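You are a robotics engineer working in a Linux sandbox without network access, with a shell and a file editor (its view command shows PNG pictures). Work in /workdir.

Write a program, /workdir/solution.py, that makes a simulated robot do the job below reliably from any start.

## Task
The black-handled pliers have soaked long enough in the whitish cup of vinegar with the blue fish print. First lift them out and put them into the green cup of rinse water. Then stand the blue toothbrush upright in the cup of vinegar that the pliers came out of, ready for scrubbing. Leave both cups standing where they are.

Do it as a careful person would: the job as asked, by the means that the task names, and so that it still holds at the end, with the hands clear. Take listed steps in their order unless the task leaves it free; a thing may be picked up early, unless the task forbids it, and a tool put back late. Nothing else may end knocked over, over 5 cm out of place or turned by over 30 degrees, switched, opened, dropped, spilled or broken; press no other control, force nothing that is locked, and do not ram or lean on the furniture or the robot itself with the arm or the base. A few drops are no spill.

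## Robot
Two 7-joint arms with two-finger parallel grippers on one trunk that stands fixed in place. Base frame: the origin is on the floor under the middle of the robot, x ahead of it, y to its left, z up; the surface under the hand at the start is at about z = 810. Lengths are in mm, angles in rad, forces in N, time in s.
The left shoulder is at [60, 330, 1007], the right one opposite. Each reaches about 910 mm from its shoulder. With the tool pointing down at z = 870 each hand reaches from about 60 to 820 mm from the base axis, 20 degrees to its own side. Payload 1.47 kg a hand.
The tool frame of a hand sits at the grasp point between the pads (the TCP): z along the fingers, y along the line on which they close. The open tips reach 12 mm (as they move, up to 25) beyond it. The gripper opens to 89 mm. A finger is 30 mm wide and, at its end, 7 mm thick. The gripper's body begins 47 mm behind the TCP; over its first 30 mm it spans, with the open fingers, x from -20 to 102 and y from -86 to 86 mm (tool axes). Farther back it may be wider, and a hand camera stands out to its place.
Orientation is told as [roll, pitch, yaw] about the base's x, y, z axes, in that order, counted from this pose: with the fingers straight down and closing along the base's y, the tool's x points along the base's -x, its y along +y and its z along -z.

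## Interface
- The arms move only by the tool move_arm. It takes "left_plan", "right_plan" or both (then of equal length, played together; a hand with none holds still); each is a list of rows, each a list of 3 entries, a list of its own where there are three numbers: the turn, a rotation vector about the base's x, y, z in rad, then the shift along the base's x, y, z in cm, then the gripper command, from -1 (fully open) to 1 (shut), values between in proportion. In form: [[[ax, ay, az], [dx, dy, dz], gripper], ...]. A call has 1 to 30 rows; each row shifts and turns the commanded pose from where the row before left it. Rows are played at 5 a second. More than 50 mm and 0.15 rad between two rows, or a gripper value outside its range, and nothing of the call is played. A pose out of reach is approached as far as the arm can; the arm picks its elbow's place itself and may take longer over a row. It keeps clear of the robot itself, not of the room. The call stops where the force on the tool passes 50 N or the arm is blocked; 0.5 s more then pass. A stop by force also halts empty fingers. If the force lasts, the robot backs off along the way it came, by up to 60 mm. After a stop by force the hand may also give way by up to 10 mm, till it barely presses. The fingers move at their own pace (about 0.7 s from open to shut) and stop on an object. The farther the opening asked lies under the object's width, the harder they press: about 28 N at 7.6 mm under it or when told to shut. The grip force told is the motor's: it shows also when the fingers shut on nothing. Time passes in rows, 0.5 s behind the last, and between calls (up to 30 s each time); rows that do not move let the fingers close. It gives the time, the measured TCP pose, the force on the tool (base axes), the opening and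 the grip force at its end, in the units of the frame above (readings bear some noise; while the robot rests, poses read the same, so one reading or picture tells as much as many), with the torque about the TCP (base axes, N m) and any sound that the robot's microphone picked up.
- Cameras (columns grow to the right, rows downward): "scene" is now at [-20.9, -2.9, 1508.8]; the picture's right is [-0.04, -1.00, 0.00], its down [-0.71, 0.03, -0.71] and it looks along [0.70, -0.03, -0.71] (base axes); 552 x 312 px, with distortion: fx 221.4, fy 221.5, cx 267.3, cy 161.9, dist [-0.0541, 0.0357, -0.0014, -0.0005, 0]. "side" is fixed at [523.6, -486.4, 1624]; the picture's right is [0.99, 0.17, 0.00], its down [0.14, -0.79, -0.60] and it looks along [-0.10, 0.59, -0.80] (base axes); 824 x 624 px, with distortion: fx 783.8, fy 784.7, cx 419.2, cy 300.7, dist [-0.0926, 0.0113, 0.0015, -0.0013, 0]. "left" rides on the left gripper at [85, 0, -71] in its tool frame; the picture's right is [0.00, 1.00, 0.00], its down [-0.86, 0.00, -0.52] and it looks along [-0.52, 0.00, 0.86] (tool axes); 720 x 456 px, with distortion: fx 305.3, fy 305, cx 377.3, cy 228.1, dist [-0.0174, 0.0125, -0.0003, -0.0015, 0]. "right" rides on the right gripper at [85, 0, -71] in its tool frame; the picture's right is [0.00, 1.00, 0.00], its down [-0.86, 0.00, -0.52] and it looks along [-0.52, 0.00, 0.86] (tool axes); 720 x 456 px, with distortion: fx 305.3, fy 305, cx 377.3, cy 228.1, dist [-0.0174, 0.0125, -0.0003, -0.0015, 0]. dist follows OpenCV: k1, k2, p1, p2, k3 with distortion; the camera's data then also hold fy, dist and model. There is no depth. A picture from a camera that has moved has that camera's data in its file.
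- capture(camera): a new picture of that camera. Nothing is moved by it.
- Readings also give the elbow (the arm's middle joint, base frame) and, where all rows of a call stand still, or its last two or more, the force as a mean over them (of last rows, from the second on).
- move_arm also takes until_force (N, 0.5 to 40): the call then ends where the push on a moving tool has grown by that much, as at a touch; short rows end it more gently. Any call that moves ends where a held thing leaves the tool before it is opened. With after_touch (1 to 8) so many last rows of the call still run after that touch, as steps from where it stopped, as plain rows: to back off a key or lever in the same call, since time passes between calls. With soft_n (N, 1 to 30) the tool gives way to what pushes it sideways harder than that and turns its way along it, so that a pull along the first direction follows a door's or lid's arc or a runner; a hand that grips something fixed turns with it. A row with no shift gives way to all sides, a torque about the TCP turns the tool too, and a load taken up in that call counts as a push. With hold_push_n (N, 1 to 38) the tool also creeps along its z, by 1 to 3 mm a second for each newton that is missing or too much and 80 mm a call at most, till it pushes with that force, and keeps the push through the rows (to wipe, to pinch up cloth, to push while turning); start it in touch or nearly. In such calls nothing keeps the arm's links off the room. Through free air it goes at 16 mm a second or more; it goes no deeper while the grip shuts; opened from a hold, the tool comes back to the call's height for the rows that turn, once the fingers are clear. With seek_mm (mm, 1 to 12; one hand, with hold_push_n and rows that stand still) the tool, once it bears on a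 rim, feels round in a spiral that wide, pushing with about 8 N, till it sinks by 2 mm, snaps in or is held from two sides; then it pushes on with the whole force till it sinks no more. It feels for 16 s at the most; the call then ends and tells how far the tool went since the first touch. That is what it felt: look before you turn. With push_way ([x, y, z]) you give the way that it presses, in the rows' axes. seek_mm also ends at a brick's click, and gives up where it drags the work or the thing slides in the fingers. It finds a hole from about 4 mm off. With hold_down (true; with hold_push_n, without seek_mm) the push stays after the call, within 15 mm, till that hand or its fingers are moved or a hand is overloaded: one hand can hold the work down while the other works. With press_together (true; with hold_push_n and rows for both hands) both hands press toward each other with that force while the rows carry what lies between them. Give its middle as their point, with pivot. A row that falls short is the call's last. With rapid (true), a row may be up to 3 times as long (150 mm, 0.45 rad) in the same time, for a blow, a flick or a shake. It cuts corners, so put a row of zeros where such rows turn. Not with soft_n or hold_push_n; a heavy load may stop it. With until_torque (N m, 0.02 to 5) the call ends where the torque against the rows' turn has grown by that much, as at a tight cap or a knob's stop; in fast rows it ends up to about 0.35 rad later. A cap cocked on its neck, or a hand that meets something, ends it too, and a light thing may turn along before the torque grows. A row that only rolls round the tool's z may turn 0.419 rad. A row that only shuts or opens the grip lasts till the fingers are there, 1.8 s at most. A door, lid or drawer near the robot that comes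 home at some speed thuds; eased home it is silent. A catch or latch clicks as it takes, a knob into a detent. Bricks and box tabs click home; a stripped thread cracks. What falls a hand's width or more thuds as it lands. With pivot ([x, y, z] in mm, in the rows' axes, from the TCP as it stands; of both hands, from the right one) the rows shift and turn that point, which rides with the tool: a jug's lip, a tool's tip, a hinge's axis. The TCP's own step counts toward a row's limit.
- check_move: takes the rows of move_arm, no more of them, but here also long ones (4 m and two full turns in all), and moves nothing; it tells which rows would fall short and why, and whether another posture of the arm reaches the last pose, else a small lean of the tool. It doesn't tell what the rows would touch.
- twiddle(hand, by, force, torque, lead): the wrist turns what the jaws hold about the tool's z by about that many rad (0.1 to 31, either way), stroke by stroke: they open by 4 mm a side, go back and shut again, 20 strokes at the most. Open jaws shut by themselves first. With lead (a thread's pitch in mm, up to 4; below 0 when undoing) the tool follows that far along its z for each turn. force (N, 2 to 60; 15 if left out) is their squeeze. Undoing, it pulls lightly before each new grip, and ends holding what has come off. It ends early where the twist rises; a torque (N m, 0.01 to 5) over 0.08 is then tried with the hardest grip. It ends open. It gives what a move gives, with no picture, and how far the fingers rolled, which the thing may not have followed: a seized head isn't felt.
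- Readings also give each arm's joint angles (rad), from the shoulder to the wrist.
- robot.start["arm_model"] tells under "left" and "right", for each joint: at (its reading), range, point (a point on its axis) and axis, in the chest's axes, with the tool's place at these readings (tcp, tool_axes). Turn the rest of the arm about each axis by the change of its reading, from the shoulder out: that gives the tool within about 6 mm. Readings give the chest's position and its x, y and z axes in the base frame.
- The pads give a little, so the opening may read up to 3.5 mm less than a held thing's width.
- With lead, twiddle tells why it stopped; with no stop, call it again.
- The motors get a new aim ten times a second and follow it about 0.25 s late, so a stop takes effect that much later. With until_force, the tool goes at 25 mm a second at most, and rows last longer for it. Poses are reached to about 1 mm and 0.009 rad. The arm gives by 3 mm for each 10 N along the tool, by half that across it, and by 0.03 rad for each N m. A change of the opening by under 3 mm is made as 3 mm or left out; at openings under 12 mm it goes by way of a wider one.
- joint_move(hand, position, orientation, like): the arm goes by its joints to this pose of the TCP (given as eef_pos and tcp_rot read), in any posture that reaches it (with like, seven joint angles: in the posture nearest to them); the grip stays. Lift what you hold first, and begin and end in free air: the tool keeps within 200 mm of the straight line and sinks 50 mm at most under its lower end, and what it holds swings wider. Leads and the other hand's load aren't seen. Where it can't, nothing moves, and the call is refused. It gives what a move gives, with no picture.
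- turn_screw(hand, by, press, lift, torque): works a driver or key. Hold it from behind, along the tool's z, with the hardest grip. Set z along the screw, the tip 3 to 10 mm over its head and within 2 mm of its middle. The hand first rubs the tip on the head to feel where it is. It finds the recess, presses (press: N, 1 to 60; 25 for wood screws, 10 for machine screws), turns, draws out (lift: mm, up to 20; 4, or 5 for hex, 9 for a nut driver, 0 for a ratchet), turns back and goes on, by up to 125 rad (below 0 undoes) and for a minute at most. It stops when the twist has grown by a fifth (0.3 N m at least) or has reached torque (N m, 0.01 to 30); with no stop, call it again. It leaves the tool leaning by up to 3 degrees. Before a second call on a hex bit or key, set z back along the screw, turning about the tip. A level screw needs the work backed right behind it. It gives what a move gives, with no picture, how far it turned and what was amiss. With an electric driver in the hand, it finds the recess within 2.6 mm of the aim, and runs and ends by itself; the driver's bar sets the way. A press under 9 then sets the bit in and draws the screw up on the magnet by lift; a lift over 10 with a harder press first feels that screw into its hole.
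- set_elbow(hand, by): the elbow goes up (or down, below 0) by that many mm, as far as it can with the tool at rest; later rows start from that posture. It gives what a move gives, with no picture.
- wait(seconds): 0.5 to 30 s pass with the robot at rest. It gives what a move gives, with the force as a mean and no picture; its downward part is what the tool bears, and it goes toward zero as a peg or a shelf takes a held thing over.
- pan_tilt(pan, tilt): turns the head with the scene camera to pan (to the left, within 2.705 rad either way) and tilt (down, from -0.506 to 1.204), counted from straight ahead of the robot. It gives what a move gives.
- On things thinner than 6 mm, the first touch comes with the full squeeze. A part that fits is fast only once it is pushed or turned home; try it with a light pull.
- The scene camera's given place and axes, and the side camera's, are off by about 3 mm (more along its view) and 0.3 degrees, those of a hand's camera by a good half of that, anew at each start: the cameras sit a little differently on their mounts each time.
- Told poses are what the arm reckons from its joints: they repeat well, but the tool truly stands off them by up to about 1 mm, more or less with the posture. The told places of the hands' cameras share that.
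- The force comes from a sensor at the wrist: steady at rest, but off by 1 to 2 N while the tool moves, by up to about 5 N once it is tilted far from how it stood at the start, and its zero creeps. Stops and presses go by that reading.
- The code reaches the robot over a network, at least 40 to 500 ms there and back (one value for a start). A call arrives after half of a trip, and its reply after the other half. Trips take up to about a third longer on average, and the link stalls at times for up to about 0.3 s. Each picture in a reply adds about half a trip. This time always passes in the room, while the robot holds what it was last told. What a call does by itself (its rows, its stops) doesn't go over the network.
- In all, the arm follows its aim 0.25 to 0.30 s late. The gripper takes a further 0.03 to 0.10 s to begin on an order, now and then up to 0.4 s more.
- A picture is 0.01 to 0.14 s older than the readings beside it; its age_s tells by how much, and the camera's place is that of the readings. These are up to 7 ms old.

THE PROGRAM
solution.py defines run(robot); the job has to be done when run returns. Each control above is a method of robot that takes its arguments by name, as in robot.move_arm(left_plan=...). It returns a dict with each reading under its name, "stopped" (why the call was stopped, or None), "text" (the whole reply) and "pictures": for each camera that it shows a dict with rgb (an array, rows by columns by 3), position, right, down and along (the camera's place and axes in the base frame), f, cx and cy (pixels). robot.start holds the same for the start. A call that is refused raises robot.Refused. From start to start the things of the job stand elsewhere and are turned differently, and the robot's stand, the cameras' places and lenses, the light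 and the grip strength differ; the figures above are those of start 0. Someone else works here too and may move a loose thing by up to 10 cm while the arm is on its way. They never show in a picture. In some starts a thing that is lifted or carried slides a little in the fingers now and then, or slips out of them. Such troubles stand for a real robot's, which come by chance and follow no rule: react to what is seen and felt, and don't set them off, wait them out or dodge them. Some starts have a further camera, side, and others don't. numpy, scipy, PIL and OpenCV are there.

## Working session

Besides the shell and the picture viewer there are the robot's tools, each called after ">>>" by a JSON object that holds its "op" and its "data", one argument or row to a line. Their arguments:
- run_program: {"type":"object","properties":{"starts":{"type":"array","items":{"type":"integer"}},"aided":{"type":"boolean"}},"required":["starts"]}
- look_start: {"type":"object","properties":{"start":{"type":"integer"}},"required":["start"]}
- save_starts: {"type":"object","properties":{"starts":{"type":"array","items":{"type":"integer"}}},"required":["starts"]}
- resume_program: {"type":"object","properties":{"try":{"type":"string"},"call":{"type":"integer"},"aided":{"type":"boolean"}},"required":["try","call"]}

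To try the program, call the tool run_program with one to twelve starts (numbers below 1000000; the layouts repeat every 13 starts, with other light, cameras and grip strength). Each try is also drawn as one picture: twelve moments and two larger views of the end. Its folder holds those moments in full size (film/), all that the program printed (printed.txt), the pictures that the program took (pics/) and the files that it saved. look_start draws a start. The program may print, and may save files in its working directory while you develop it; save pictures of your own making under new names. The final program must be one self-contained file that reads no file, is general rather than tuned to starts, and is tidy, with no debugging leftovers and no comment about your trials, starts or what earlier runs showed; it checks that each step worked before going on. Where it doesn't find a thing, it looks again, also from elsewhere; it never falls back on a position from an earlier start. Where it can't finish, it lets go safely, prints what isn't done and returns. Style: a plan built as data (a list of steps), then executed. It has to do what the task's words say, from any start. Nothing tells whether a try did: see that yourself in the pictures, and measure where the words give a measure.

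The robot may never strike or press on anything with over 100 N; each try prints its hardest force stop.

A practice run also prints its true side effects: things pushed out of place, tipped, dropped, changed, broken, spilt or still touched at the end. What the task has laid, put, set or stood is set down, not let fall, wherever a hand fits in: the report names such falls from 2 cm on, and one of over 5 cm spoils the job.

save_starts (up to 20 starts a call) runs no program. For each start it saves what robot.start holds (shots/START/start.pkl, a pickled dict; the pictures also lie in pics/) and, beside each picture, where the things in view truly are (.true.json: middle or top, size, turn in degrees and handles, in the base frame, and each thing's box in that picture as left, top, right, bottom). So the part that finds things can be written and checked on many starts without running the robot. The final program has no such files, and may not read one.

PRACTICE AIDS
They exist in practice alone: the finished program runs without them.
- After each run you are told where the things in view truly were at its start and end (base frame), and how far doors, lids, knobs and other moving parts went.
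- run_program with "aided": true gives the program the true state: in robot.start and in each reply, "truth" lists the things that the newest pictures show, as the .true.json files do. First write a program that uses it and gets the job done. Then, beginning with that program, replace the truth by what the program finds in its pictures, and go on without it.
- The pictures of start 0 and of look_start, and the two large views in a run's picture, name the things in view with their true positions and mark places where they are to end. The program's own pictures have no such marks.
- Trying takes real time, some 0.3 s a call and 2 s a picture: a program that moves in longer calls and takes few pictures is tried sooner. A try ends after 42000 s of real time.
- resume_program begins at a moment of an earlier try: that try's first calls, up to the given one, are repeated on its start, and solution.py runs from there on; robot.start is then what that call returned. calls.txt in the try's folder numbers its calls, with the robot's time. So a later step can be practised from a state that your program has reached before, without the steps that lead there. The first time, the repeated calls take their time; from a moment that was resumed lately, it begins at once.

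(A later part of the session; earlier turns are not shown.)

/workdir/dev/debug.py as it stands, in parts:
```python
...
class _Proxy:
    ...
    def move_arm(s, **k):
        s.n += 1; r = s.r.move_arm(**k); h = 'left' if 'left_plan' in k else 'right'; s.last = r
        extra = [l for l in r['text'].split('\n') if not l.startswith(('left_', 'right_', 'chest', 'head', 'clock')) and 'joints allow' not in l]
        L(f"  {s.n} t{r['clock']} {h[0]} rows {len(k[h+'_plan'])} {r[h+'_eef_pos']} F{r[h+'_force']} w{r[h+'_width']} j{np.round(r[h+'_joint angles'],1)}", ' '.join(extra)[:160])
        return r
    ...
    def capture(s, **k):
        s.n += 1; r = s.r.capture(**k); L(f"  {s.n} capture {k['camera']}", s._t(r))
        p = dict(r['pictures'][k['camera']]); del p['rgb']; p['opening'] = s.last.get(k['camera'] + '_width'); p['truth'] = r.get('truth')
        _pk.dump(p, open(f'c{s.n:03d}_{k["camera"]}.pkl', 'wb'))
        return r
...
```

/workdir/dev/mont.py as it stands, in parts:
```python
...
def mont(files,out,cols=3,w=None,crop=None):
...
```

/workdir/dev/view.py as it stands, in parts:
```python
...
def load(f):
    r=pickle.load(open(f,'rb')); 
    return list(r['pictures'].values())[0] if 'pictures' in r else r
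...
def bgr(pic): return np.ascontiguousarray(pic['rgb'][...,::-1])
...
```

```bash
cd /workdir/dev; sed -n 420,742p part2.py; cat debug.py mk.sh
```

```text
                    self.other_cups.append(cup.xy)
            self.other_cups = [xy for xy in self.other_cups
                               if all(np.linalg.norm(xy - own) > 70.0 for own in self.cups.values())]
            if BRUSH not in self.lies:
                self.note(BRUSH, find_lying(BRUSH, view, WORK_AREA), 0.6)
            if len(self.cups) == 2 and BRUSH in self.lies:
                return
        if len(self.cups) < 2:
            raise Setback("the two cups were not both seen")

    def confirm(self, shape):
        """Look closely where the thing was last seen."""
        lie = self.lies[shape]
        target = np.append(lie.foot[:2], RIM) if stands(lie) else lie.at(80.0) + 60.0 * UP
        if any(self.see_again(shape, view) for view in islice(self.close_views(target), 2)):
            return True
        del self.lies[shape]
        return False

    def find(self, shape):
        """Find the thing: where it was last seen, in either cup, or lying on the table."""
        if shape in self.lies and self.confirm(shape):
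            return
        for name in self.cups:
            if any(self.see_in_cup(shape, name, view) for view in islice(self.close_views(np.append(self.cups[name], RIM)), 1)):
                return
        for view in self.wide_views():
            for name in self.cups:
                self.see_cup(name, view, 300.0)
            if self.note(shape, find_lying(shape, view, WORK_AREA), 0.5) and self.confirm(shape):
                return
        raise Setback(f"the {shape.name} could not be found")

    # ---- choosing how

    def entries(self, arm, shape, held, cup):
        """The yaws with which the arm could put the held thing into the cup, the best first, with their costs."""
        xy = self.cups[cup]
        outward = azimuth(xy - arm.shoulder[:2]) + (np.pi if held.along[0] > 0 else 0.0)
        found = []
        for swing in np.arange(-90, 91, 15) * DEG:
            for yaw in arm.yaws(outward + swing):
                way = way_into_cup(shape, held, xy, yaw)
                stretch = max(arm.stretch(pose) for pose in way + [way[0].shifted(30.0 * UP)])
                room = self.room(arm, way, MANNERS[shape].release_opening, shape, cup) if stretch < ARM_REACH else 0.0
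                if room > 6.0:
                    wound = max(0.0, abs(yaw - arm.sign * 2.6) - 2.4)
                    found.append((abs(swing - 0.2 * arm.sign) + wound + max(0.0, 30.0 - room) / 10
                                  + max(0.0, stretch - 590.0) / 30, yaw))
        return sorted(found)

    def grasps(self, shape, cup):
        """The grasps that leave room for the hand and lead into the cup, the best first."""
        lie, manner = self.lies[shape], MANNERS[shape]
        tilts = (-30, -20, -40) if stands(lie) else (-30, -22, -38, -15, -45, -8)
        headings = (0.0, np.pi) if stands(lie) else (0.0,)
        found = []
        for arm, (rank, tilt), half_turn in product(self.arms, enumerate(tilts), headings):
            for yaw in arm.yaws(closing_yaw(lie) + half_turn):
                grasp = Grasp(arm, yaw, tilt * DEG, manner.grip_distance)
                pose = grasp_pose(shape, lie, grasp)
                way = [pose.shifted(rise * UP) for rise in (60.0, 30.0, 0.0)]
                stretch = max(arm.stretch(pose) for pose in way + self.way_up(shape, pose)[-1:])
                room = self.room(arm, way, manner.approach_opening, shape, self.cup_of(shape))
                entries = self.entries(arm, shape, pose.grip_on(lie), cup) if stretch < ARM_REACH and room > 7.0 else []
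                if entries:
                    wound = max(0.0, abs(yaw - arm.sign * 2.6) - 2.6)
                    found.append((0.3 * rank + entries[0][0] + wound + max(0.0, 25.0 - room) / 8
                                  + max(0.0, stretch - 600.0) / 30 + 0.3 * (arm is not self.arm), grasp))
        return [grasp for _, grasp in sorted(found, key=lambda pair: pair[0])]

    def way_up(self, shape, pose):
        """The poses by which the thing is lifted from where it was grasped."""
        lie = self.lies[shape]
        if stands(lie):
            foot = np.append(self.cups[self.cup_of(shape)], RIM + 22.0)
            return [pose.shifted(25.0 * lie.along), hanging(pose.grip_on(lie), foot, pose.yaw, 4 * DEG)]
        return [pose.shifted(15.0 * UP), pose.shifted(60.0 * UP)]

    # ---- the steps of a transfer

    def approach(self, shape, cup):
        """Bring an open hand over the thing."""
        for grasp in self.grasps(shape, cup)[:12]:
            self.take_arm(grasp.arm)
            if abs(self.arm.opening - MANNERS[shape].approach_opening) > 3.0:
                self.arm.grip(MANNERS[shape].approach_opening)
            pose = grasp_pose(shape, self.lies[shape], grasp)
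            route = self.route_to(self.arm, [pose.shifted(60.0 * UP), pose] + self.way_up(shape, pose))
            if route:
                self.grasp = grasp
                self.travel(self.arm, route)
                return
        raise Setback(f"no grasp of the {shape.name} is in reach")

    def aim(self, shape, tolerance):
        """Look again and give the grasp's pose; the thing must still be within tolerance of where it was."""
        before = grasp_pose(shape, self.lies[shape], self.grasp)
        if not self.see_again(shape, self.arm.look()):
            raise Setback(f"the {shape.name} did not show under the hand")
        pose = grasp_pose(shape, self.lies[shape], self.grasp)
        if np.linalg.norm(pose.place - before.place) > tolerance or abs(pose.yaw - before.yaw) > tolerance * DEG:
            raise Setback(f"the place of the {shape.name} has changed")
        return pose

    def take(self, shape):
        """Lower the fingers round the thing, looking on the way, and shut them."""
        arm = self.arm
        pose = self.aim(shape, 25.0)
        if stands(self.lies[shape]):
            arm.move([pose.shifted(45.0 * UP), pose.shifted(32.0 * UP)], step=15.0)
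            pose = self.aim(shape, 10.0)
            if arm.move([pose.shifted(28.0 * UP), pose], step=5.0, until_force=4.0):
                raise Setback(f"the fingers met something beside the {shape.name}")
        else:
            arm.move([pose.shifted(40.0 * UP), pose.shifted(22.0 * UP)], step=15.0)
            pose = self.aim(shape, 10.0)
            arm.move([pose.shifted(18.0 * UP), pose.shifted(5.0 * UP)], step=8.0)
            extension = (fingertip(2 * shape.half_width) - fingertip(arm.opening)) * np.cos(pose.tilt)
            if extension < 2.0 and arm.move([pose.shifted(-3.0 * UP)], step=1.0, until_force=3.0):
                touch = arm.pose.place[2] - pose.place[2]
                if touch > 2.0:
                    raise Setback(f"the fingers met something beside the {shape.name}")
                pose = pose.shifted((touch + 1.2) * UP)
            arm.move([pose])
        self.aim(shape, 7.0)
        arm.grip(0.0)
        self.load, self.held = shape, arm.pose.grip_on(self.lies[shape])
        self.check_load()

    def check_load(self):
        low, high = MANNERS[self.load].held_width
        if not low < self.arm.opening < high:
            name = self.load.name
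            self.load = None
            raise Setback(f"the fingers do not hold the {name}")

    def see_load(self):
        """Look how the thing lies in the fingers now. Gives the picture."""
        self.check_load()
        pose, view = self.arm.pose, self.arm.look()
        pivot = float((np.array([-10.0, 0.0, 20.0]) - self.held.foot) @ self.held.along)
        lie = find_held(self.load, [view], pose.holding(self.held), pivot, pose.axes[:, 1])
        if lie.score > 0.4:
            self.held = pose.grip_on(lie)
        return view

    def lift(self, shape):
        way = self.way_up(shape, self.arm.pose)
        del self.lies[shape]
        self.arm.move(way[:1], step=8.0)
        self.arm.move(way[1:], step=18.0, angle_step=0.06)
        self.see_load()

    def watch(self, cup):
        """Have the idle hand's camera look at the cup from its own side."""
        arm, target = self.idle_arm, np.append(self.cups[cup], RIM)
        swing = wrap(-arm.sign * 62 * DEG - azimuth(target - arm.shoulder))
        poses = [arm.pose_to_see(target, back, 330.0, swing) for back in (400.0, 480.0)]
        apart = [pose for pose in poses if np.linalg.norm(pose.place - self.arm.pose.place) > 260.0]
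        self.go_to_first(arm, apart)

    def carry(self, shape, cup):
        """Bring the thing, foot down, over the cup."""
        for _, yaw in self.entries(self.arm, shape, self.held, cup)[:10]:
            route = self.route_to(self.arm, way_into_cup(shape, self.held, self.cups[cup], yaw))
            if route:
                self.entry_yaw = yaw
                self.travel(self.arm, route)
                return
        raise Setback(f"the {cup} cup is out of reach with the {shape.name}")

    def aim_into(self, shape, cup):
        """Look at the load and the cup. Gives the way into the cup as they are now."""
        moved = self.see_cup(cup, self.see_load())
        if moved is None:
            moved = self.see_cup(cup, self.idle_arm.look())
        if moved is None:
            self.watch(cup)
            moved = self.see_cup(cup, self.idle_arm.look())
        if moved is None or moved > 25.0:
            raise Setback(f"the {cup} cup is not where it was")
        return way_into_cup(shape, self.held, self.cups[cup], self.entry_yaw)

    def least_rise(self, shape, cup, pose):
        """How far over this pose the hand has to stay to open its fingers without touching the cup."""
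        points = np.vstack([finger_points(opening) for opening in
                            np.linspace(self.arm.opening, MANNERS[shape].release_opening, 4)])
        rise = 40.0
        while rise > -8.0 and gap_to_cup(pose.carry(points) + (rise - 0.5) * UP, self.cups[cup], hollow=True).min() > 2.0:
            rise -= 0.5
        return rise

    def lower(self, shape, cup):
        """Lower the thing into the cup till its foot stands, and lean it toward the rim."""
        arm = self.arm
        for _ in range(4):
            over, down, leaning = self.aim_into(shape, cup)
            if np.linalg.norm(arm.pose.holding(self.held).foot - over.holding(self.held).foot) < 5.0:
                break
            arm.move([over], step=15.0, angle_step=0.05)
        if arm.move([over, over.shifted(-55.0 * UP)], step=5.0, until_force=4.0):
            raise Setback(f"the {shape.name} met the rim")
        over, down, leaning = self.aim_into(shape, cup)
        arm.move([over.shifted(-60.0 * UP), down.shifted(35.0 * UP)], step=15.0, angle_step=0.05)
        self.check_load()
        rise = max(self.least_rise(shape, cup, pose) for pose in (down, leaning))
        if rise > 18.0:
            raise Setback(f"the grip on the {shape.name} is too low for the cup")
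        touched = arm.move([down.shifted(max(rise, 10.0) * UP)], step=4.0, until_force=3.0) \
            or arm.move([down.shifted(rise * UP)], step=1.0, until_force=2.5)
        rise = arm.pose.place[2] - down.place[2]
        if rise > 18.0:
            raise Setback(f"the {shape.name} stuck over the cup's floor")
        arm.move([leaning.shifted((rise + 0.8 * touched) * UP)], step=4.0, angle_step=0.025)

    def release(self, shape):
        arm = self.arm
        self.check_load()
        self.lies[shape] = arm.pose.holding(self.held)
        arm.grip(MANNERS[shape].release_opening)
        self.load = None
        pose = arm.pose
        back = pose.shifted(-30.0 * pose.axes[:, 2] + 15.0 * UP)
        arm.move([back, self.travel_pose(arm, back)], step=20.0)

    def check_stands(self, shape, cup):
        """See from above that the thing stands in the cup."""
        views = islice(self.close_views(np.append(self.cups[cup], RIM)), 3)
        if not any(self.see_in_cup(shape, cup, view) for view in views):
            self.lies.pop(shape, None)
            raise Setback(f"the {shape.name} did not show in the {cup} cup")

    def clear_hands(self):
        for arm in self.arms:
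            self.rest(arm)

    # ---- setbacks

    def recover(self):
        """Get the working hand up and clear; it keeps what it holds, and opens if it holds nothing."""
        arm = self.arm
        if self.load:
            low, high = MANNERS[self.load].held_width
            if not low < arm.opening < high:
                self.load = None
        if not self.load and arm.command > 0.9:
            arm.grip(min(arm.opening + 24.0, FULL_OPENING))
        pose = arm.pose
        top = self.travel_pose(arm, pose)
        while arm.stretch(top) > ARM_REACH and top.place[2] > pose.place[2] + 10.0:
            top = top.shifted(-10.0 * UP)
        arm.move([top], step=20.0)

    def give_up(self):
        self.clear_hands()


# ---------------------------------------------------------------- the plan

Step = namedtuple("Step", "words action arguments needed again_empty again_holding")


def transfer_steps(shape, cup):
    """The steps that bring a thing into a cup, each with the step to go back to after a setback."""
    name = shape.name
    find, carry = f"find the {name}", f"carry the {name} over the {cup} cup"

    def not_there(job):
        return job.cup_of(shape) != cup

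    steps = [
        (find, Job.find, (shape,), None),
        (f"reach over the {name}", Job.approach, (shape, cup), not_there),
        (f"grasp the {name}", Job.take, (shape,), not_there),
        (f"lift the {name}", Job.lift, (shape,), not_there),
        (carry, Job.carry, (shape, cup), not_there),
        (f"lower the {name} into the {cup} cup", Job.lower, (shape, cup), not_there),
        (f"let go of the {name}", Job.release, (shape,), lambda job: job.load is shape),
        (f"check the {name} in the {cup} cup", Job.check_stands, (shape, cup), None),
    ]
    return [Step(*step, again_empty=find, again_holding=carry) for step in steps]


def build_plan():
    survey, clear = "find the cups", "take the hands clear"
    return [Step(survey, Job.survey, (), None, survey, survey),
            *transfer_steps(PLIERS, "rinse"),
            *transfer_steps(BRUSH, "vinegar"),
            Step(clear, Job.clear_hands, (), None, clear, clear)]


def execute(plan, job, patience=7):
    """Work through the plan. Gives the steps that are left undone."""
    position = {step.words: index for index, step in enumerate(plan)}
    setbacks = Counter()
    index = 0
    while index < len(plan):
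        step = plan[index]
        try:
            if step.needed is None or step.needed(job):
                step.action(job, *step.arguments)
            index += 1
        except Setback as setback:
            print(f"{step.words}: {setback}")
            setbacks[step.again_empty] += 1
            with suppress(Setback):
                job.recover()
            if setbacks[step.again_empty] > patience:
                return plan[index:]
            index = position[step.again_holding if job.load else step.again_empty]
    return []


def run(robot):
    job = Job(robot)
    undone = execute(build_plan(), job)
    if undone:
        with suppress(Setback):
            job.give_up()
        print("Not done: " + "; ".join(step.words for step in undone))
    else:
        print("The pliers are in the rinse cup and the toothbrush stands in the vinegar cup.")


import pickle as _pk
np.set_printoptions(precision=1, suppress=True)
_log = open('log.txt', 'w')
def L(*a): print(*a, file=_log, flush=True)
def _lie(l): return f'foot{l.foot} lean {np.arccos(np.clip(l.along[2],-1,1))/DEG:.0f} az {azimuth(l.along)/DEG:.0f} s{l.score:.2f}'
class _Proxy:
    def __init__(s, r): s.r = r; s.start = r.start; s.Refused = r.Refused; s.n = 0; s.last = r.start
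    def _t(s, r):
        return ' '.join(f"{t['name'][:6]}{t['centre']}y{t['yaw']:.0f}t{t['tilt']}".replace('.0','').replace(' ','') for t in r.get('truth', []) if t['name'] in ('long-nose pliers', 'blue toothbrush', 'rinse cup', 'fish print cup'))
    def move_arm(s, **k):
        s.n += 1; r = s.r.move_arm(**k); h = 'left' if 'left_plan' in k else 'right'; s.last = r
        extra = [l for l in r['text'].split('\n') if not l.startswith(('left_', 'right_', 'chest', 'head', 'clock')) and 'joints allow' not in l]
        L(f"  {s.n} t{r['clock']} {h[0]} rows {len(k[h+'_plan'])} {r[h+'_eef_pos']} F{r[h+'_force']} w{r[h+'_width']} j{np.round(r[h+'_joint angles'],1)}", ' '.join(extra)[:160])
        return r
    def check_move(s, **k):
        s.n += 1; r = s.r.check_move(**k)
        if 'short' in r['text']: L(f'  {s.n} check', r['text'][:170])
        return r
    def capture(s, **k):
        s.n += 1; r = s.r.capture(**k); L(f"  {s.n} capture {k['camera']}", s._t(r))
        p = dict(r['pictures'][k['camera']]); del p['rgb']; p['opening'] = s.last.get(k['camera'] + '_width'); p['truth'] = r.get('truth')
        _pk.dump(p, open(f'c{s.n:03d}_{k["camera"]}.pkl', 'wb'))
        return r
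    def __getattr__(s, n): return getattr(s.r, n)
def _wrapf(name, fmt):
    f = globals()[name]
    def g(*a, **k):
        r = f(*a, **k); L('    ' + name, fmt(r)); return r
    globals()[name] = g
for _n in ('find_in_cup', 'find_lying', 'find_held'): _wrapf(_n, _lie)
_wrapf('find_cups', lambda r: ' '.join(f"{'G' if c.green else 'W'}{c.xy}{c.score:.2f}" for c in r))
def _wrapm(name):
    f = getattr(Job, name)
    def g(job, *a, **k):
        L('==', name, *[getattr(x, 'name', x) for x in a if isinstance(x, (Shape, str))])
        try: r = f(job, *a, **k)
        except Setback as e: L('!! SETBACK', e); raise
        if name == 'approach' and job.grasp: L('   grasp', job.grasp.arm.side, round(job.grasp.yaw / DEG), round(job.grasp.tilt / DEG), job.grasp.distance)
        if name == 'carry': L('   entry', round(job.entry_yaw / DEG), round(job.arm.pose.tilt / DEG))
        return r
    setattr(Job, name, g)
for _n in 'survey find approach take lift carry lower release check_stands clear_hands recover give_up watch shift lay_down'.split():
    if hasattr(Job, _n): _wrapm(_n)
_run = run
def run(robot): _run(_Proxy(robot))
#!/bin/bash
cd /workdir/dev; cat part1.py part2.py > sol.py
if [ "$1" = final ]; then cp sol.py ../solution.py; else cat sol.py debug.py > ../solution.py; fi
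python3 -c "import sol"
```

```bash
cd /workdir; ls runs; cat runs/007_start0/printed.txt | head -50; cat runs/007_start0/log.txt | head -80; cat dev/exp1.py
```

```text
002_start0
003_start0
004_start0
005_start0
007_start0
grasp the pliers: the fingers do not hold the pliers
grasp the pliers: the fingers do not hold the pliers
reach over the pliers: no grasp of the pliers is in reach
reach over the pliers: no grasp of the pliers is in reach
reach over the pliers: no grasp of the pliers is in reach
reach over the pliers: no grasp of the pliers is in reach
reach over the pliers: no grasp of the pliers is in reach
reach over the pliers: no grasp of the pliers is in reach
Not done: reach over the pliers; grasp the pliers; lift the pliers; carry the pliers over the rinse cup; lower the pliers into the rinse cup; let go of the pliers; check the pliers in the rinse cup; find the toothbrush; reach over the toothbrush; grasp the toothbrush; lift the toothbrush; carry the toothbrush over the vinegar cup; lower the toothbrush into the vinegar cup; let go of the toothbrush; check the toothbrush in the vinegar cup; take the hands clear
== survey
    find_cups W[606.1 157.5]0.71 G[ 563.2 -143.7]0.59
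    find_in_cup foot[600.6 148.2 812.6] lean 13 az 40 s0.65
    find_lying foot[354.  -25.2 815. ] lean 90 az 13 s0.87
== find pliers
  2 t7.2 r rows 27 [258.5, -481.1, 1200.7] F[-0.3, 0.2, 0.3] w88.8 j[ 0.1 -0.9 -0.4  2.  -0.1  1.8 -0.8] 
  4 t13.3 l rows 27 [522.2, 173.8, 1052.7] F[0.2, 0.2, 0.0] w88.8 j[ 0.5 -0.4 -0.2  2.5 -0.3  0.3  0.2] 
  5 capture left long-n[622,154,889]y-155t70 rinse[567,-144,877]y76t0 bluet[448,-2,818]y13t0 fishp[611,160,877]y-90t0
    find_cups W[612.  161.4]0.79
    find_in_cup foot[600.6 153.5 811.7] lean 16 az 30 s0.72
== approach pliers rinse
  7 t16.6 l rows 10 [634.5, 173.4, 1032.8] F[0.0, 0.2, 0.4] w88.8 j[ 0.3  0.1  0.1  1.8 -0.5  0.9  1.1] 
   grasp left 207 -30 141.0
== take pliers
  8 capture left long-n[622,154,889]y-155t70 rinse[567,-144,877]y76t0 bluet[448,-2,818]y13t0 fishp[611,160,877]y-90t0
    find_cups W[611.6 162.5]0.94
    find_in_cup foot[590.3 160.3 811.8] lean 20 az 17 s0.58
  9 t18.6 l rows 3 [637.6, 175.1, 1004.2] F[0.0, 0.0, -0.1] w88.8 j[ 0.3  0.2  0.1  1.9 -0.5  0.8  1.1] 
  10 capture left long-n[622,154,889]y-155t70 rinse[567,-144,877]y76t0 bluet[448,-2,818]y13t0 fishp[611,160,877]y-90t0
    find_cups W[611.7 162.7]0.95
    find_in_cup foot[589.9 160.5 812.1] lean 20 az 17 s0.67
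  11 t21.4 l rows 7 [638.1, 175.7, 971.0] F[0.3, 0.0, 0.2] w88.8 j[ 0.3  0.2  0.1  1.9 -0.6  0.7  1.1] 
  12 capture left long-n[622,154,889]y-155t70 rinse[567,-144,877]y76t0 bluet[448,-2,818]y13t0 fishp[611,160,877]y-90t0
    find_cups W[612.4 163.2]0.98
    find_in_cup foot[591.1 160.7 813.4] lean 19 az 17 s0.70
  13 t23.7 l rows 1 [638.5, 174.5, 972.5] F[-0.3, -1.5, 1.8] w10.4 j[ 0.3  0.2  0.1  1.9 -0.6  0.7  1.1] stopped in row 1 (left hand): the held thing left the tool; the commanded pose is now the measured one
!! SETBACK the fingers do not hold the pliers
== recover
  14 t25.0 l rows 1 [638.5, 175.8, 971.4] F[0.2, -0.2, 0.1] w34.4 j[ 0.3  0.2  0.1  1.9 -0.6  0.7  1.1] 
  15 t26.6 l rows 5 [638.7, 174.8, 1067.6] F[0.4, -0.4, -0.3] w34.4 j[ 0.3  0.1  0.1  1.8 -0.5  0.9  1. ] 
== find pliers
  17 t29.0 l rows 8 [512.5, 186.9, 1054.0] F[-0.1, -0.1, -0.2] w34.4 j[ 0.5 -0.5 -0.2  2.6 -0.2  0.3  0.2] 
  18 capture left long-n[620,163,886]y-123t72 rinse[567,-144,877]y76t0 bluet[448,-2,818]y13t0 fishp[619,156,877]y-73t0
    find_cups W[619.9 157.2]0.89
    find_in_cup foot[606.2 144.1 812.8] lean 17 az 71 s0.68
== approach pliers rinse
  20 t32.7 l rows 12 [260.9, 478.7, 1199.6] F[0.1, -0.2, -0.3] w34.4 j[ 0.4 -1.  -0.5  2.  -0.3  1.8 -0.6] 
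  22 t37.6 r rows 20 [618.9, 179.9, 1032.1] F[-0.5, 0.1, 0.0] w88.8 j[ 0.6  0.7  0.   1.   0.6  1.  -1.2] 
   grasp right -93 -40 141.0
== take pliers
  23 capture right long-n[620,163,886]y-123t72 rinse[567,-144,877]y76t0 bluet[448,-2,818]y13t0 fishp[619,156,877]y-73t0
    find_cups W[615.5 156.3]0.96
    find_in_cup foot[590.  140.6 811.8] lean 21 az 56 s0.55
  24 t39.7 r rows 3 [617.7, 180.4, 1004.2] F[-0.7, 0.2, 0.2] w88.8 j[ 0.6  0.7  0.   1.2  0.6  0.9 -1.2] 
  25 capture right long-n[620,163,886]y-123t72 rinse[567,-144,877]y76t0 bluet[448,-2,818]y13t0 fishp[619,156,877]y-73t0
    find_cups W[615.8 156.7]0.95
    find_in_cup foot[590.2 141.6 811.6] lean 20 az 56 s0.57
  26 t42.4 r rows 7 [618.4, 180.2, 971.2] F[-0.6, 0.2, 0.1] w88.8 j[ 0.6  0.7  0.   1.2  0.7  0.8 -1.2] 
  27 capture right long-n[620,163,886]y-123t72 rinse[567,-144,877]y76t0 bluet[448,-2,818]y13t0 fishp[619,156,877]y-73t0
    find_cups W[615.6 156.3]0.92
    find_in_cup foot[589.8 141.7 811.4] lean 20 az 55 s0.61
  28 t45.0 r rows 1 [618.5, 179.9, 973.7] F[-0.8, -0.6, 2.9] w0.0 j[ 0.6  0.7  0.   1.2  0.7  0.8 -1.2] 
!! SETBACK the fingers do not hold the pliers
== recover
  29 t46.4 r rows 1 [617.7, 180.9, 971.5] F[-0.8, 0.4, 0.0] w24.1 j[ 0.6  0.7  0.   1.2  0.7  0.8 -1.2] 
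  30 t48.4 r rows 5 [618.3, 180.6, 1067.7] F[-0.6, 0.4, -0.3] w24.1 j[ 0.6  0.7 -0.   1.   0.6  1.  -1.1] 
== find pliers
  32 t50.8 r rows 8 [528.3, 86.2, 1053.3] F[-0.7, 0.4, 0.3] w24.1 j[ 1.   0.1 -0.3  2.1  0.1  0.2 -0. ] 
  33 capture right long-n[624,167,886]y-75t70 rinse[567,-144,877]y76t0 bluet[448,-2,818]y13t0 fishp[627,162,877]y-54t0
    find_cups W[622.3 162.5]0.89
    find_in_cup foot[625.5 142.  812.8] lean 18 az 119 s0.70
== approach pliers rinse
!! SETBACK no grasp of the pliers is in reach
== recover
  34 t52.1 r rows 1 [528.5, 86.7, 1068.2] F[-0.2, 0.4, -0.1] w24.1 j[ 1.   0.  -0.3  2.   0.   0.3 -0. ] 
== find pliers
  36 t53.5 r rows 3 [562.2, 89.0, 1053.7] F[-0.5, 0.0, 0.6] w24.1 j[ 0.9  0.2 -0.2  2.   0.1  0.3 -0.1] 
  37 capture right long-n[624,167,886]y-75t70 rinse[567,-144,877]y76t0 bluet[448,-2,818]y13t0 fishp[627,162,877]y-54t0
    find_cups W[623.1 162.6]0.86
    find_in_cup foot[622.7 140.7 812.6] lean 17 az 113 s0.72
== approach pliers rinse
!! SETBACK no grasp of the pliers is in reach
== recover
  38 t55.0 r rows 1 [561.4, 89.3, 1066.8] F[-0.7, 0.4, -0.6] w24.1 j[ 0.9  0.1 -0.2  1.9  0.1  0.3 -0.1] 
== find pliers
  40 t56.3 r rows 3 [560.2, 87.6, 1054.7] F[-0.7, 0.3, 0.2] w24.1 j[ 0.9  0.1 -0.2  2.   0.1  0.3 -0.1] 
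  41 capture right long-n[624,167,886]y-75t70 rinse[567,-144,877]y76t0 bluet[448,-2,818]y13t0 fishp[627,162,877]y-54t0
    find_cups W[622.6 162.6]0.86
    find_in_cup foot[623.3 142.4 812.8] lean 17 az 115 s0.74
== approach pliers rinse
def T(yaw,tilt): return rotm([0,0,yaw])@rotm([0,-tilt,0])@R0
def tipz(w): return np.sqrt(55**2-(w/2-8.9)**2)-30
D=np.radians
def run(robot):
    b=B(robot); h='left'
    st={'yaw':0,'tilt':0}
    def go(p,yaw,tilt,step=40,pt=np.zeros(3),**k):
        p0,R=pose(b.last,h); q0=p0+R@pt; y0,t0=st['yaw'],st['tilt']
        n=int(max(1,np.ceil(np.linalg.norm(p-q0)/step),np.ceil(np.hypot(yaw-y0,tilt-t0)/0.13)))
        rows=[]
        for i in range(1,n+1):
            Rn=T(y0+(yaw-y0)*i/n,t0+(tilt-t0)*i/n); pn=q0+(p-q0)*i/n-Rn@pt
            rows.append([list(Rot.from_matrix(Rn@R.T).as_rotvec()),list((pn-p0)/10),b.g[h]]); p0,R=pn,Rn
        while rows:
            b.last=robot.move_arm(left_plan=rows[:30],**k); rows=rows[30:]
            if b.last['stopped']: print('STOP',b.last['stopped']); break
        st.update(yaw=yaw,tilt=tilt)
        q,Q=pose(b.last,h)
        print('go err',np.round(q-p0,1),round(np.linalg.norm(Rot.from_matrix(R@Q.T).as_rotvec()),3),'F',b.last[h+'_force'],b.last[h+'_moment'],'w',b.last[h+'_width'],b.last[h+'_joint angles'])
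    def snap(n,name):
        r=robot.capture(camera=h); r['state']=b.last; pickle.dump(r,open(n+'.pkl','wb'))
        r2=robot.capture(camera='side'); pickle.dump(r2,open(n+'_s.pkl','wb'))
        t=thing(r,name) or thing(r2,name); print(n,t and {k:t[k] for k in ('centre','yaw','tilt','foot_top_z')})
    P='long-nose pliers'; Bn='blue toothbrush'
    c=np.array(thing(robot.start,P)['centre'])+[-11,6,0]; c[2]=0
    g=np.array(thing(robot.start,'rinse cup')['centre']); g[2]=0
    tb=thing(robot.start,Bn)
    b.go('right',[250,-450,1200],R0)
    f=np.array([np.cos(D(25)),np.sin(D(25)),0]); Z=np.array([0,0,1.])
    pt=np.array([-15,0,tipz(58)])
    y=D(205)
    go(c-100*f+1080*Z,y,D(-30),pt=pt); snap('p0',P)
    go(c+27*f+1000*Z,y,D(-30),pt=pt); snap('p1',P)
    go(c+27*f+947*Z,y,D(-30),pt=pt,step=10); snap('p2',P)
    b.grip(h,0); snap('p3',P)
    go(c+15*f+980*Z,y,D(-38),pt=pt,step=10); snap('p4',P)
    go(c+1110*Z,y,D(-50),pt=pt,step=20); snap('p5',P)
    y=np.arctan2(g[1]-330,g[0]-60)+np.pi; f=-np.array([np.cos(y),np.sin(y),0])
    go(g+1110*Z,y,D(-50),pt=pt,step=30); snap('p6',P)
    go(g+970*Z,y,D(-50),pt=pt,step=20); snap('p7',P)
    go(g+945*Z,y,D(-50),pt=pt,step=1.5,until_force=3); snap('p8',P); print(b.last['text'][:200],pose(b.last,h)[0]+pose(b.last,h)[1]@pt)
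    q=pose(b.last,h)[0]+pose(b.last,h)[1]@pt
    go(q+22*f+0.5*Z,y,D(-41),pt=pt,step=5); snap('p9',P)
    b.grip(h,80); snap('p10',P)
    go(q+22*f+100*Z,y,D(-30),pt=pt,step=20); snap('p11',P)
    a=D(40); yb=D(tb['yaw']); yb=(yb+D(30))%(2*np.pi)-D(30); u=np.array([np.cos(yb),np.sin(yb),0])
    n=np.array(tb['centre'])+52*u; n[2]=0
    pt=np.array([-15,0,25.])
    b.grip(h,30)
    go(n+1050*Z,yb,-a,pt=pt); snap('t0',Bn)
    go(n+880*Z,yb,-a,pt=pt); snap('t1',Bn)
    go(n+822*Z,yb,-a,pt=pt,step=15); snap('t2',Bn)
    go(n+805*Z,yb,-a,pt=pt,step=1,until_force=3); q=pose(b.last,h)[0]+pose(b.last,h)[1]@pt; print(q)
    go(q+1*Z,yb,-a,pt=pt,step=15); 
    b.grip(h,0); snap('t3',Bn)
    go(n+900*Z,yb,-a,pt=pt,step=15); snap('t4',Bn)
    go(n+1120*Z,yb,-a,pt=pt,step=30); snap('t5',Bn)
    y=0.0; f=np.array([np.cos(y),np.sin(y),0])
    go(c-80*f+1120*Z,y,np.pi/2-a,pt=pt,step=30); snap('t6',Bn)
    go(c+1120*Z,y,np.pi/2-a,pt=pt,step=30); snap('t7',Bn)
    go(c+1020*Z,y,np.pi/2-a,pt=pt,step=20); snap('t8',Bn)
    go(c+964*Z,y,np.pi/2-a,pt=pt,step=10); snap('t9',Bn)
    b.grip(h,40); snap('t10',Bn)
    go(c-60*f+1080*Z,y,np.pi/2-a,pt=pt,step=20); snap('t11',Bn)
```

```bash
cd /workdir; ls runs/007_start0/pics | head -30; ls runs/004_start0 runs/004_start0/pics | head -80; cat runs/004_start0/printed.txt | head -40; cat dev/view.py dev/mont.py dev/ov.py; cat shots/0/pics/*left*.true.json | head -80
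```

```text
000_left.json
000_left.png
000_right.json
000_right.png
000_scene.json
000_scene.png
000_side.json
000_side.png
007_left.json
007_left.png
010_left.json
010_left.png
013_left.json
013_left.png
015_left.json
015_left.png
023_left.json
023_left.png
029_right.json
029_right.png
031_right.json
031_right.png
033_right.json
033_right.png
041_right.json
041_right.png
045_right.json
045_right.png
050_right.json
050_right.png
runs/004_start0:
calls.txt
film
film.png
p0.pkl
p0_s.pkl
p1.pkl
p10.pkl
p10_s.pkl
p11.pkl
p11_s.pkl
p1_s.pkl
p2.pkl
p2_s.pkl
p3.pkl
p3_s.pkl
p4.pkl
p4_s.pkl
p5.pkl
p5_s.pkl
p6.pkl
p6_s.pkl
p7.pkl
p7_s.pkl
p8.pkl
p8_s.pkl
p9.pkl
p9_s.pkl
pics
printed.txt
solution.py
t0.pkl
t0_s.pkl

runs/004_start0/pics:
000_left.json
000_left.png
000_right.json
000_right.png
000_scene.json
000_scene.png
000_side.json
000_side.png
004_left.json
004_left.png
005_side.json
005_side.png
007_left.json
007_left.png
008_side.json
008_side.png
010_left.json
010_left.png
011_side.json
011_side.png
014_left.json
014_left.png
015_side.json
015_side.png
017_left.json
017_left.png
018_side.json
018_side.png
021_left.json
021_left.png
022_side.json
022_side.png
024_left.json
024_left.png
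025_side.json
025_side.png
028_left.json
028_left.png
029_side.json
029_side.png
031_left.json
031_left.png
032_side.json
032_side.png
035_left.json
go right [ 250 -450 1200] err [0.1 0.6 0.9] 0.0 F [-0.1, -0.1, 0.1] w 88.8 [] 3.0
go err [-0.6  0.6 -0.1] 0.004 F [0.0, 0.0, 0.1] [0.0, 0.0, 0.0] w 88.8 [0.949, -0.141, -0.316, 1.918, -0.548, 1.143, 1.244]
p0 {'centre': [622.0, 154.0, 889.0], 'yaw': -155.0, 'tilt': 70, 'foot_top_z': [811.0, 967.0]}
go err [ 0.5 -0.9  0.4] 0.004 F [0.0, -0.1, -0.2] [0.03, -0.01, 0.01] w 88.8 [0.785, 0.166, -0.436, 1.838, -0.421, 0.82, 1.042]
p1 {'centre': [622.0, 154.0, 889.0], 'yaw': -155.0, 'tilt': 70, 'foot_top_z': [811.0, 967.0]}
go err [-0.5 -0.1 -0.2] 0.006 F [0.0, 0.1, -0.2] [-0.01, -0.02, 0.0] w 88.8 [0.771, 0.216, -0.436, 1.927, -0.442, 0.695, 1.093]
p2 {'centre': [622.0, 154.0, 889.0], 'yaw': -155.0, 'tilt': 70, 'foot_top_z': [811.0, 967.0]}
grip left 0 61.9 27.8 [0.0, -1.2, 1.3]
p3 {'centre': [622.0, 154.0, 889.0], 'yaw': -155.0, 'tilt': 70, 'foot_top_z': [811.0, 967.0]}
go err [ 0.3  0.7 -1.6] 0.007 F [0.3, 0.0, -1.7] [0.02, -0.01, 0.01] w 61.6 [0.85, 0.11, -0.461, 2.004, -0.703, 0.691, 1.307]
p4 {'centre': [623.0, 155.0, 918.0], 'yaw': -155.0, 'tilt': 82, 'foot_top_z': [837.0, 998.0]}
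go err [-0.2 -0.6  0.3] 0.004 F [0.5, -0.3, -1.7] [0.04, 0.01, 0.06] w 61.6 [0.904, -0.07, -0.374, 1.909, -0.923, 0.944, 1.395]
p5 {'centre': [621.0, 153.0, 1049.0], 'yaw': 24.0, 'tilt': 94, 'foot_top_z': [969.0, 1130.0]}
go err [0.8 0.5 1.7] 0.005 F [0.2, -0.1, -0.9] [0.03, 0.05, -0.01] w 61.6 [0.99, 0.178, -0.253, 1.765, 0.101, 0.33, -0.068]
p6 {'centre': [565.0, -156.0, 1050.0], 'yaw': -46.0, 'tilt': 94, 'foot_top_z': [969.0, 1131.0]}
go err [-0.8  0.1 -0.4] 0.006 F [-0.5, -0.5, -1.0] [0.07, -0.01, 0.09] w 61.6 [0.86, 0.328, -0.082, 1.979, 0.232, -0.042, -0.188]
p7 {'centre': [564.0, -156.0, 908.0], 'yaw': -46.0, 'tilt': 94, 'foot_top_z': [827.0, 989.0]}
STOP stopped in row 14 (left hand): the force on the tool changed by as much as was asked; the commanded pose now lies on the row's line, as far along as the tool got
go err [ 0.2 -0.8 10. ] 0.008 F [-0.1, -0.1, 0.4] [0.01, -0.02, 0.02] w 61.6 [0.801, 0.354, -0.017, 1.979, 0.244, -0.063, -0.216]
p8 {'centre': [564.0, -157.0, 894.0], 'yaw': -52.0, 'tilt': 93, 'foot_top_z': [813.0, 975.0]}
clock: 30.9
left_eef_pos: [562.4, -140.3, 980.1]
left_tcp_rot: [0.009, 0.869, 2.393]
left_force: [-0.1, -0.1, 0.4]
left_moment: [0.01, -0.02, 0.02]
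left_width: 61.6
left_gripper_force: 27.2
left_joint [ 567.03400714 -144.86522687  954.96161571]
go err [-0.9  0.8 -0.5] 0.006 F [-0.1, 0.1, -0.4] [-0.05, 0.03, -0.02] w 61.6 [0.911, 0.435, -0.168, 1.754, 0.18, 0.25, -0.127]
p9 {'centre': [573.0, -164.0, 893.0], 'yaw': 136.0, 'tilt': 85, 'foot_top_z': [813.0, 974.0]}
grip left 80 80.1 0.0 [-0.2, 0.2, -0.1]
p10 {'centre': [574.0, -165.0, 893.0], 'yaw': 138.0, 'tilt': 84, 'foot_top_z': [812.0, 974.0]}
go err [-0.1 -1.  -0.6] 0.003 F [0.1, -0.1, -0.2] [0.01, 0.01, 0.01] w 80.1 [0.892, 0.476, -0.192, 1.288, 0.124, 0.862, -0.061]
p11 {'centre': [574.0, -165.0, 893.0], 'yaw': 138.0, 'tilt': 84, 'foot_top_z': [812.0, 974.0]}
grip left 30 30.5 0.1 [-0.1, 0.2, -0.2]
go err [  6.5 -14.1  -0.7] 0.18 F [0.5, -0.2, -0.6] [-0.02, 0.11, -0.02] w 30.5 [0.33, 0.948, 0.272, 0.398, 0.4, 2.196, -2.025]
t0 {'centre': [448.0, -2.0, 818.0], 'yaw': 13.0, 'tilt': 0, 'foot_top_z': [810.0, 827.0]}
Traceback (most recent call last):
import pickle,numpy as np,cv2,sys
from mont import mont
def load(f):
    r=pickle.load(open(f,'rb')); 
    return list(r['pictures'].values())[0] if 'pictures' in r else r
def proj(pic,P):
    P=np.atleast_2d(np.asarray(P,float))-pic['position']
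    z=P@pic['along']; x=P@pic['right']/z; y=P@pic['down']/z
    k1,k2,p1,p2,k3=pic['dist']; r2=x*x+y*y; s=1+k1*r2+k2*r2*r2+k3*r2**3
    return np.c_[pic['f']*(x*s+2*p1*x*y+p2*(r2+2*x*x))+pic['cx'],pic['fy']*(y*s+p1*(r2+2*y*y)+2*p2*x*y)+pic['cy']]
def bgr(pic): return np.ascontiguousarray(pic['rgb'][...,::-1])
def crop(pic,P,half,out,im=None):
    u=proj(pic,P)[0]; im=bgr(pic) if im is None else im
    s=out/(2*half)
    M=np.array([[s,0,out/2-u[0]*s],[0,s,out/2-u[1]*s]])
    return cv2.warpAffine(im,M,(out,out),flags=cv2.INTER_CUBIC)
import sys,cv2,numpy as np
def mont(files,out,cols=3,w=None,crop=None):
    ims=[]
    for f in files:
        im=cv2.imread(f) if isinstance(f,str) else f
        if crop: im=im[crop[1]:crop[3],crop[0]:crop[2]]
        if w: im=cv2.resize(im,(w,int(im.shape[0]*w/im.shape[1])),interpolation=cv2.INTER_AREA if w<im.shape[1] else cv2.INTER_CUBIC)
        im=im.copy()
        if isinstance(f,str): cv2.putText(im,f[-32:],(3,12),0,0.4,(0,255,255),1)
        ims.append(im)
    H=max(i.shape[0] for i in ims);W=max(i.shape[1] for i in ims)
    rows=(len(ims)+cols-1)//cols
    M=np.zeros((H*rows,W*cols,3),np.uint8)
    for k,i in enumerate(ims): M[k//cols*H:k//cols*H+i.shape[0],k%cols*W:k%cols*W+i.shape[1]]=i
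    cv2.imwrite(out,M)
if __name__=='__main__':
    mont(sys.argv[4:],sys.argv[1],int(sys.argv[2]),int(sys.argv[3]) or None)
import numpy as np,cv2
def overlay(pic,v,shape=None,lie=None,cup=None,half=120,out=400,at=None,txt=''):
    import part1 as P
    im=np.ascontiguousarray(pic['rgb'][...,::-1]).copy()
    im[v.free==0]=im[v.free==0]*0.6+np.array([0,0,80])
    c=at if at is not None else lie.at(110) if lie is not None else np.append(cup,P.RIM)
    u=v.project(np.array(c,float)); s=out/(2*half); M=np.array([[s,0,out/2-u[0]*s],[0,s,out/2-u[1]*s]])
    im=cv2.warpAffine(im,M,(out,out),flags=cv2.INTER_CUBIC)
    T=lambda X:(v.project(X)@M[:,:2].T+M[:,2])
    if lie is not None:
        for q in T(lie.carry(shape.balls[:,:3])): cv2.circle(im,(int(q[0]),int(q[1])),1,(0,255,0),-1)
        for q in T(np.array([lie.foot,lie.at(shape.length)])): cv2.circle(im,(int(q[0]),int(q[1])),4,(255,0,255),1)
    if cup is not None:
        for q in T(np.append(cup,P.RIM)+P.RIM_RADIUS*P.SPOKES[::3]): cv2.circle(im,(int(q[0]),int(q[1])),1,(0,0,255),-1)
    cv2.putText(im,txt,(3,14),0,.45,(0,255,255),1)
    return im
{"time_s": 0.0, "things": [{"name": "long-nose pliers", "centre": [622.0, 154.0, 889.0], "size": [161.0, 49.0, 11.0], "yaw": -155.0, "tilt": 70, "foot_top_z": [811.0, 967.0], "box": [331, 259, 347, 310]}, {"name": "rinse cup", "centre": [567.0, -144.0, 877.0], "size": [91.0, 91.0, 134.0], "yaw": 76.0, "tilt": 0, "foot_top_z": [810.0, 944.0], "box": [75, 187, 193, 278]}, {"name": "blue toothbrush", "centre": [448.0, -2.0, 818.0], "size": [190.0, 15.0, 17.0], "yaw": 13.0, "tilt": 0, "foot_top_z": [810.0, 827.0], "handles": [[411.0, -11.0, 814.0]], "box": [203, 66, 267, 195]}, {"name": "pliers handle", "centre": [613.0, 178.0, 893.0], "handles": [[623.0, 197.0, 942.0]], "moves": "turns",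 "axis": [-0.86, -0.39, 0.34], "pivot": [606.0, 162.0, 858.0], "now": -0.0, "shut_open": [0.0, 42.0], "box": [356, 254, 374, 299]}, {"name": "fish print cup", "centre": [611.0, 160.0, 877.0], "size": [91.0, 91.0, 134.0], "yaw": -90.0, "tilt": 0, "foot_top_z": [810.0, 944.0], "box": [311, 211, 378, 301]}]}
```

```bash
cd /workdir/dev; python3 - <<'E'
from view import *
import numpy as np
a=load('../runs/004_start0/p2.pkl'); b=load('../runs/004_start0/p3.pkl')
r=pickle.load(open('../runs/004_start0/p2.pkl','rb')); print(r['state']['left_eef_pos'], r['state']['left_tcp_rot'])
mont([bgr(a),bgr(b),cv2.imread('../runs/007_start0/pics/015_left.png'),cv2.imread('../runs/007_start0/pics/023_left.png')],'/tmp/a.png',2)
E
```

```text
[637.1, 172.3, 972.7] [-0.005, 0.52, -2.705]
```

View /tmp/a.png

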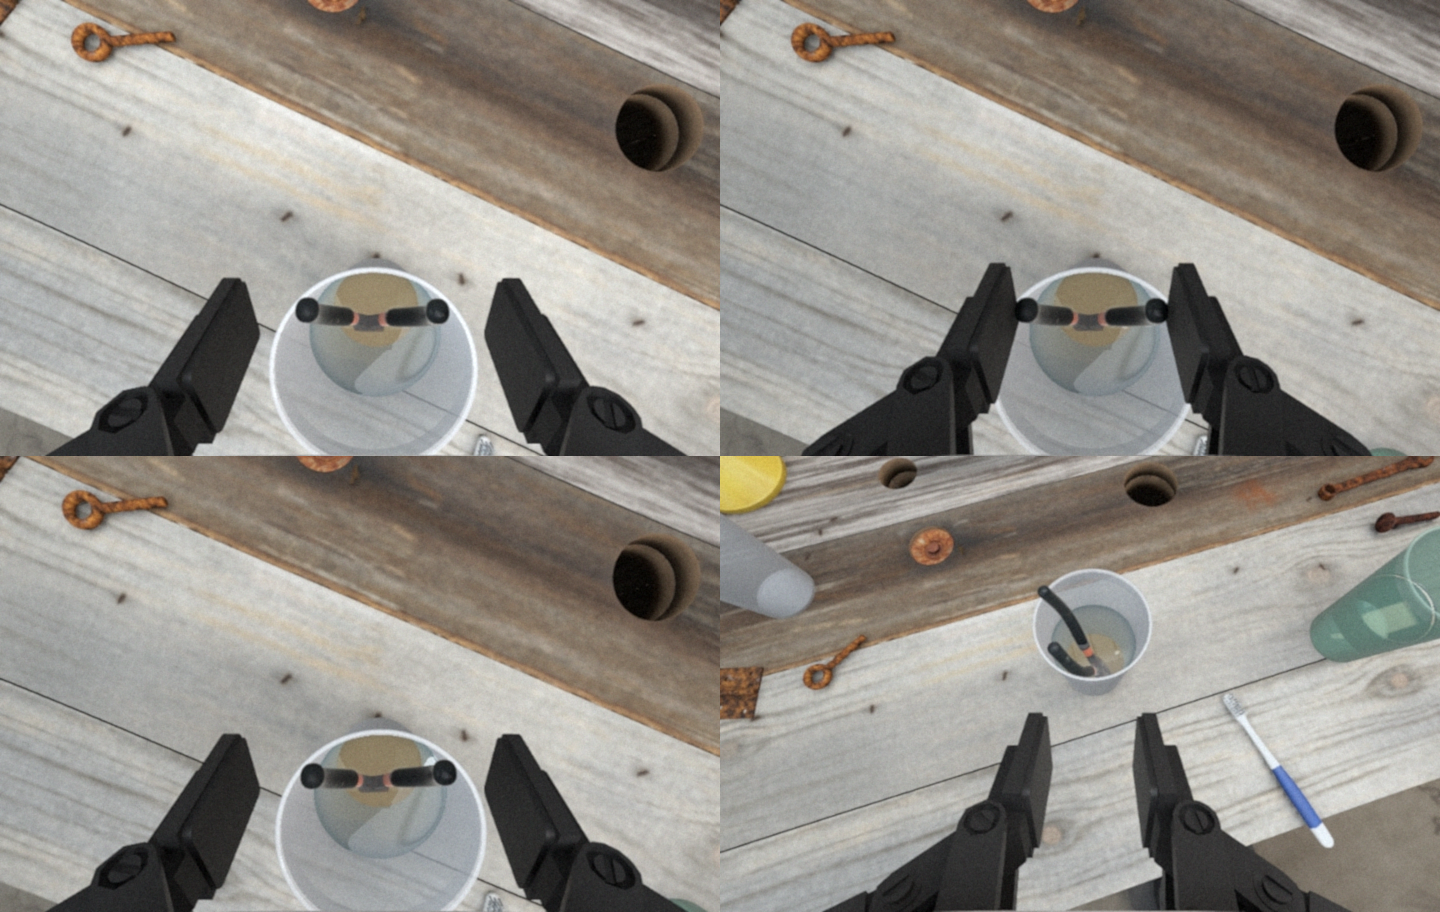

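```bash
cd /workdir; cat dev/base.py; sed -n 1,20p runs/007_start0/calls.txt | cut -c1-200
cat > solution.py <<'E'
import numpy as np
def run(robot):
    for w in (80,74,70,66,62,58,54,0):
        r=robot.move_arm(left_plan=[[[0,0,0],[0,0,0],1-2*w/88.8]])
        c=robot.capture(camera='left')
        print(w,r['left_eef_pos'],r['left_force'],r['left_width'],r['left_gripper_force'],r['stopped'],[(t['name'][:6],t['centre'],t['yaw'],t['tilt']) for t in c['truth'] if t['name'] in ('long-nose pliers','fish print cup')])
        if r['stopped']: break
E
```

```text
import numpy as np, cv2, pickle, time
from scipy.spatial.transform import Rotation as Rot
R0=np.diag([-1.,1.,-1.])
def rotm(v): return Rot.from_rotvec(v).as_matrix()
def pose(r,h): return np.array(r[h+'_eef_pos'],float), Rot.from_euler('xyz',r[h+'_tcp_rot']).as_matrix()@R0
class B:
    def __init__(s,robot):
        s.r=robot; s.last=robot.start; s.g={'left':-1,'right':-1}; s.n=0
    def rows(s,h,p,R,step=45,astep=0.14,g=None):
        p0,Ra=pose(s.last,h); w=Rot.from_matrix(R@Ra.T).as_rotvec(); d=np.array(p,float)-p0
        n=int(max(1,np.ceil(np.linalg.norm(d)/step),np.ceil(np.linalg.norm(w)/astep)))
        if g is not None: s.g[h]=g
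        return [[list(w/n),list(d/n/10),s.g[h]] for _ in range(n)]
    def go(s,h,p,R,step=45,astep=0.14,g=None,**k):
        rows=s.rows(h,p,R,step,astep,g)
        while rows:
            s.last=s.r.move_arm(**{h+'_plan':rows[:30]},**k); rows=rows[30:]
            if s.last['stopped']: print('STOP',s.last['stopped']); break
        q,Q=pose(s.last,h)
        print('go',h,np.round(p,1),'err',np.round(q-p,1),round(np.linalg.norm(Rot.from_matrix(R@Q.T).as_rotvec()),3),'F',s.last[h+'_force'],'w',s.last[h+'_width'],list(s.last.get('pictures',{})),s.last['clock'])
        return s.last
    def grip(s,h,width):
        s.g[h]=float(np.clip(1-2*width/88.8,-1,1))
        s.last=s.r.move_arm(**{h+'_plan':[[[0,0,0],[0,0,0],s.g[h]]]})
        print('grip',h,width,s.last[h+'_width'],s.last[h+'_gripper_force'],s.last[h+'_force'])
    def snap(s,cam,name):
        r=s.r.capture(camera=cam); pickle.dump(r,open(f'{name}.pkl','wb')); return r
def thing(r,n):
    for t in r['truth']:
        if t['name']==n: return t
1 1.1 s check_move
2 7.2 s move_arm
3 7.2 s check_move
4 13.3 s move_arm
5 13.4 s capture
6 14.0 s check_move
7 16.6 s move_arm
8 16.7 s capture
9 18.6 s move_arm
10 18.7 s capture
11 21.4 s move_arm
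12 21.5 s capture
13 23.7 s move_arm
14 25.0 s move_arm
15 26.6 s move_arm
16 26.7 s check_move
17 29.0 s move_arm
18 29.1 s capture
19 29.7 s check_move
20 32.7 s move_arm
```

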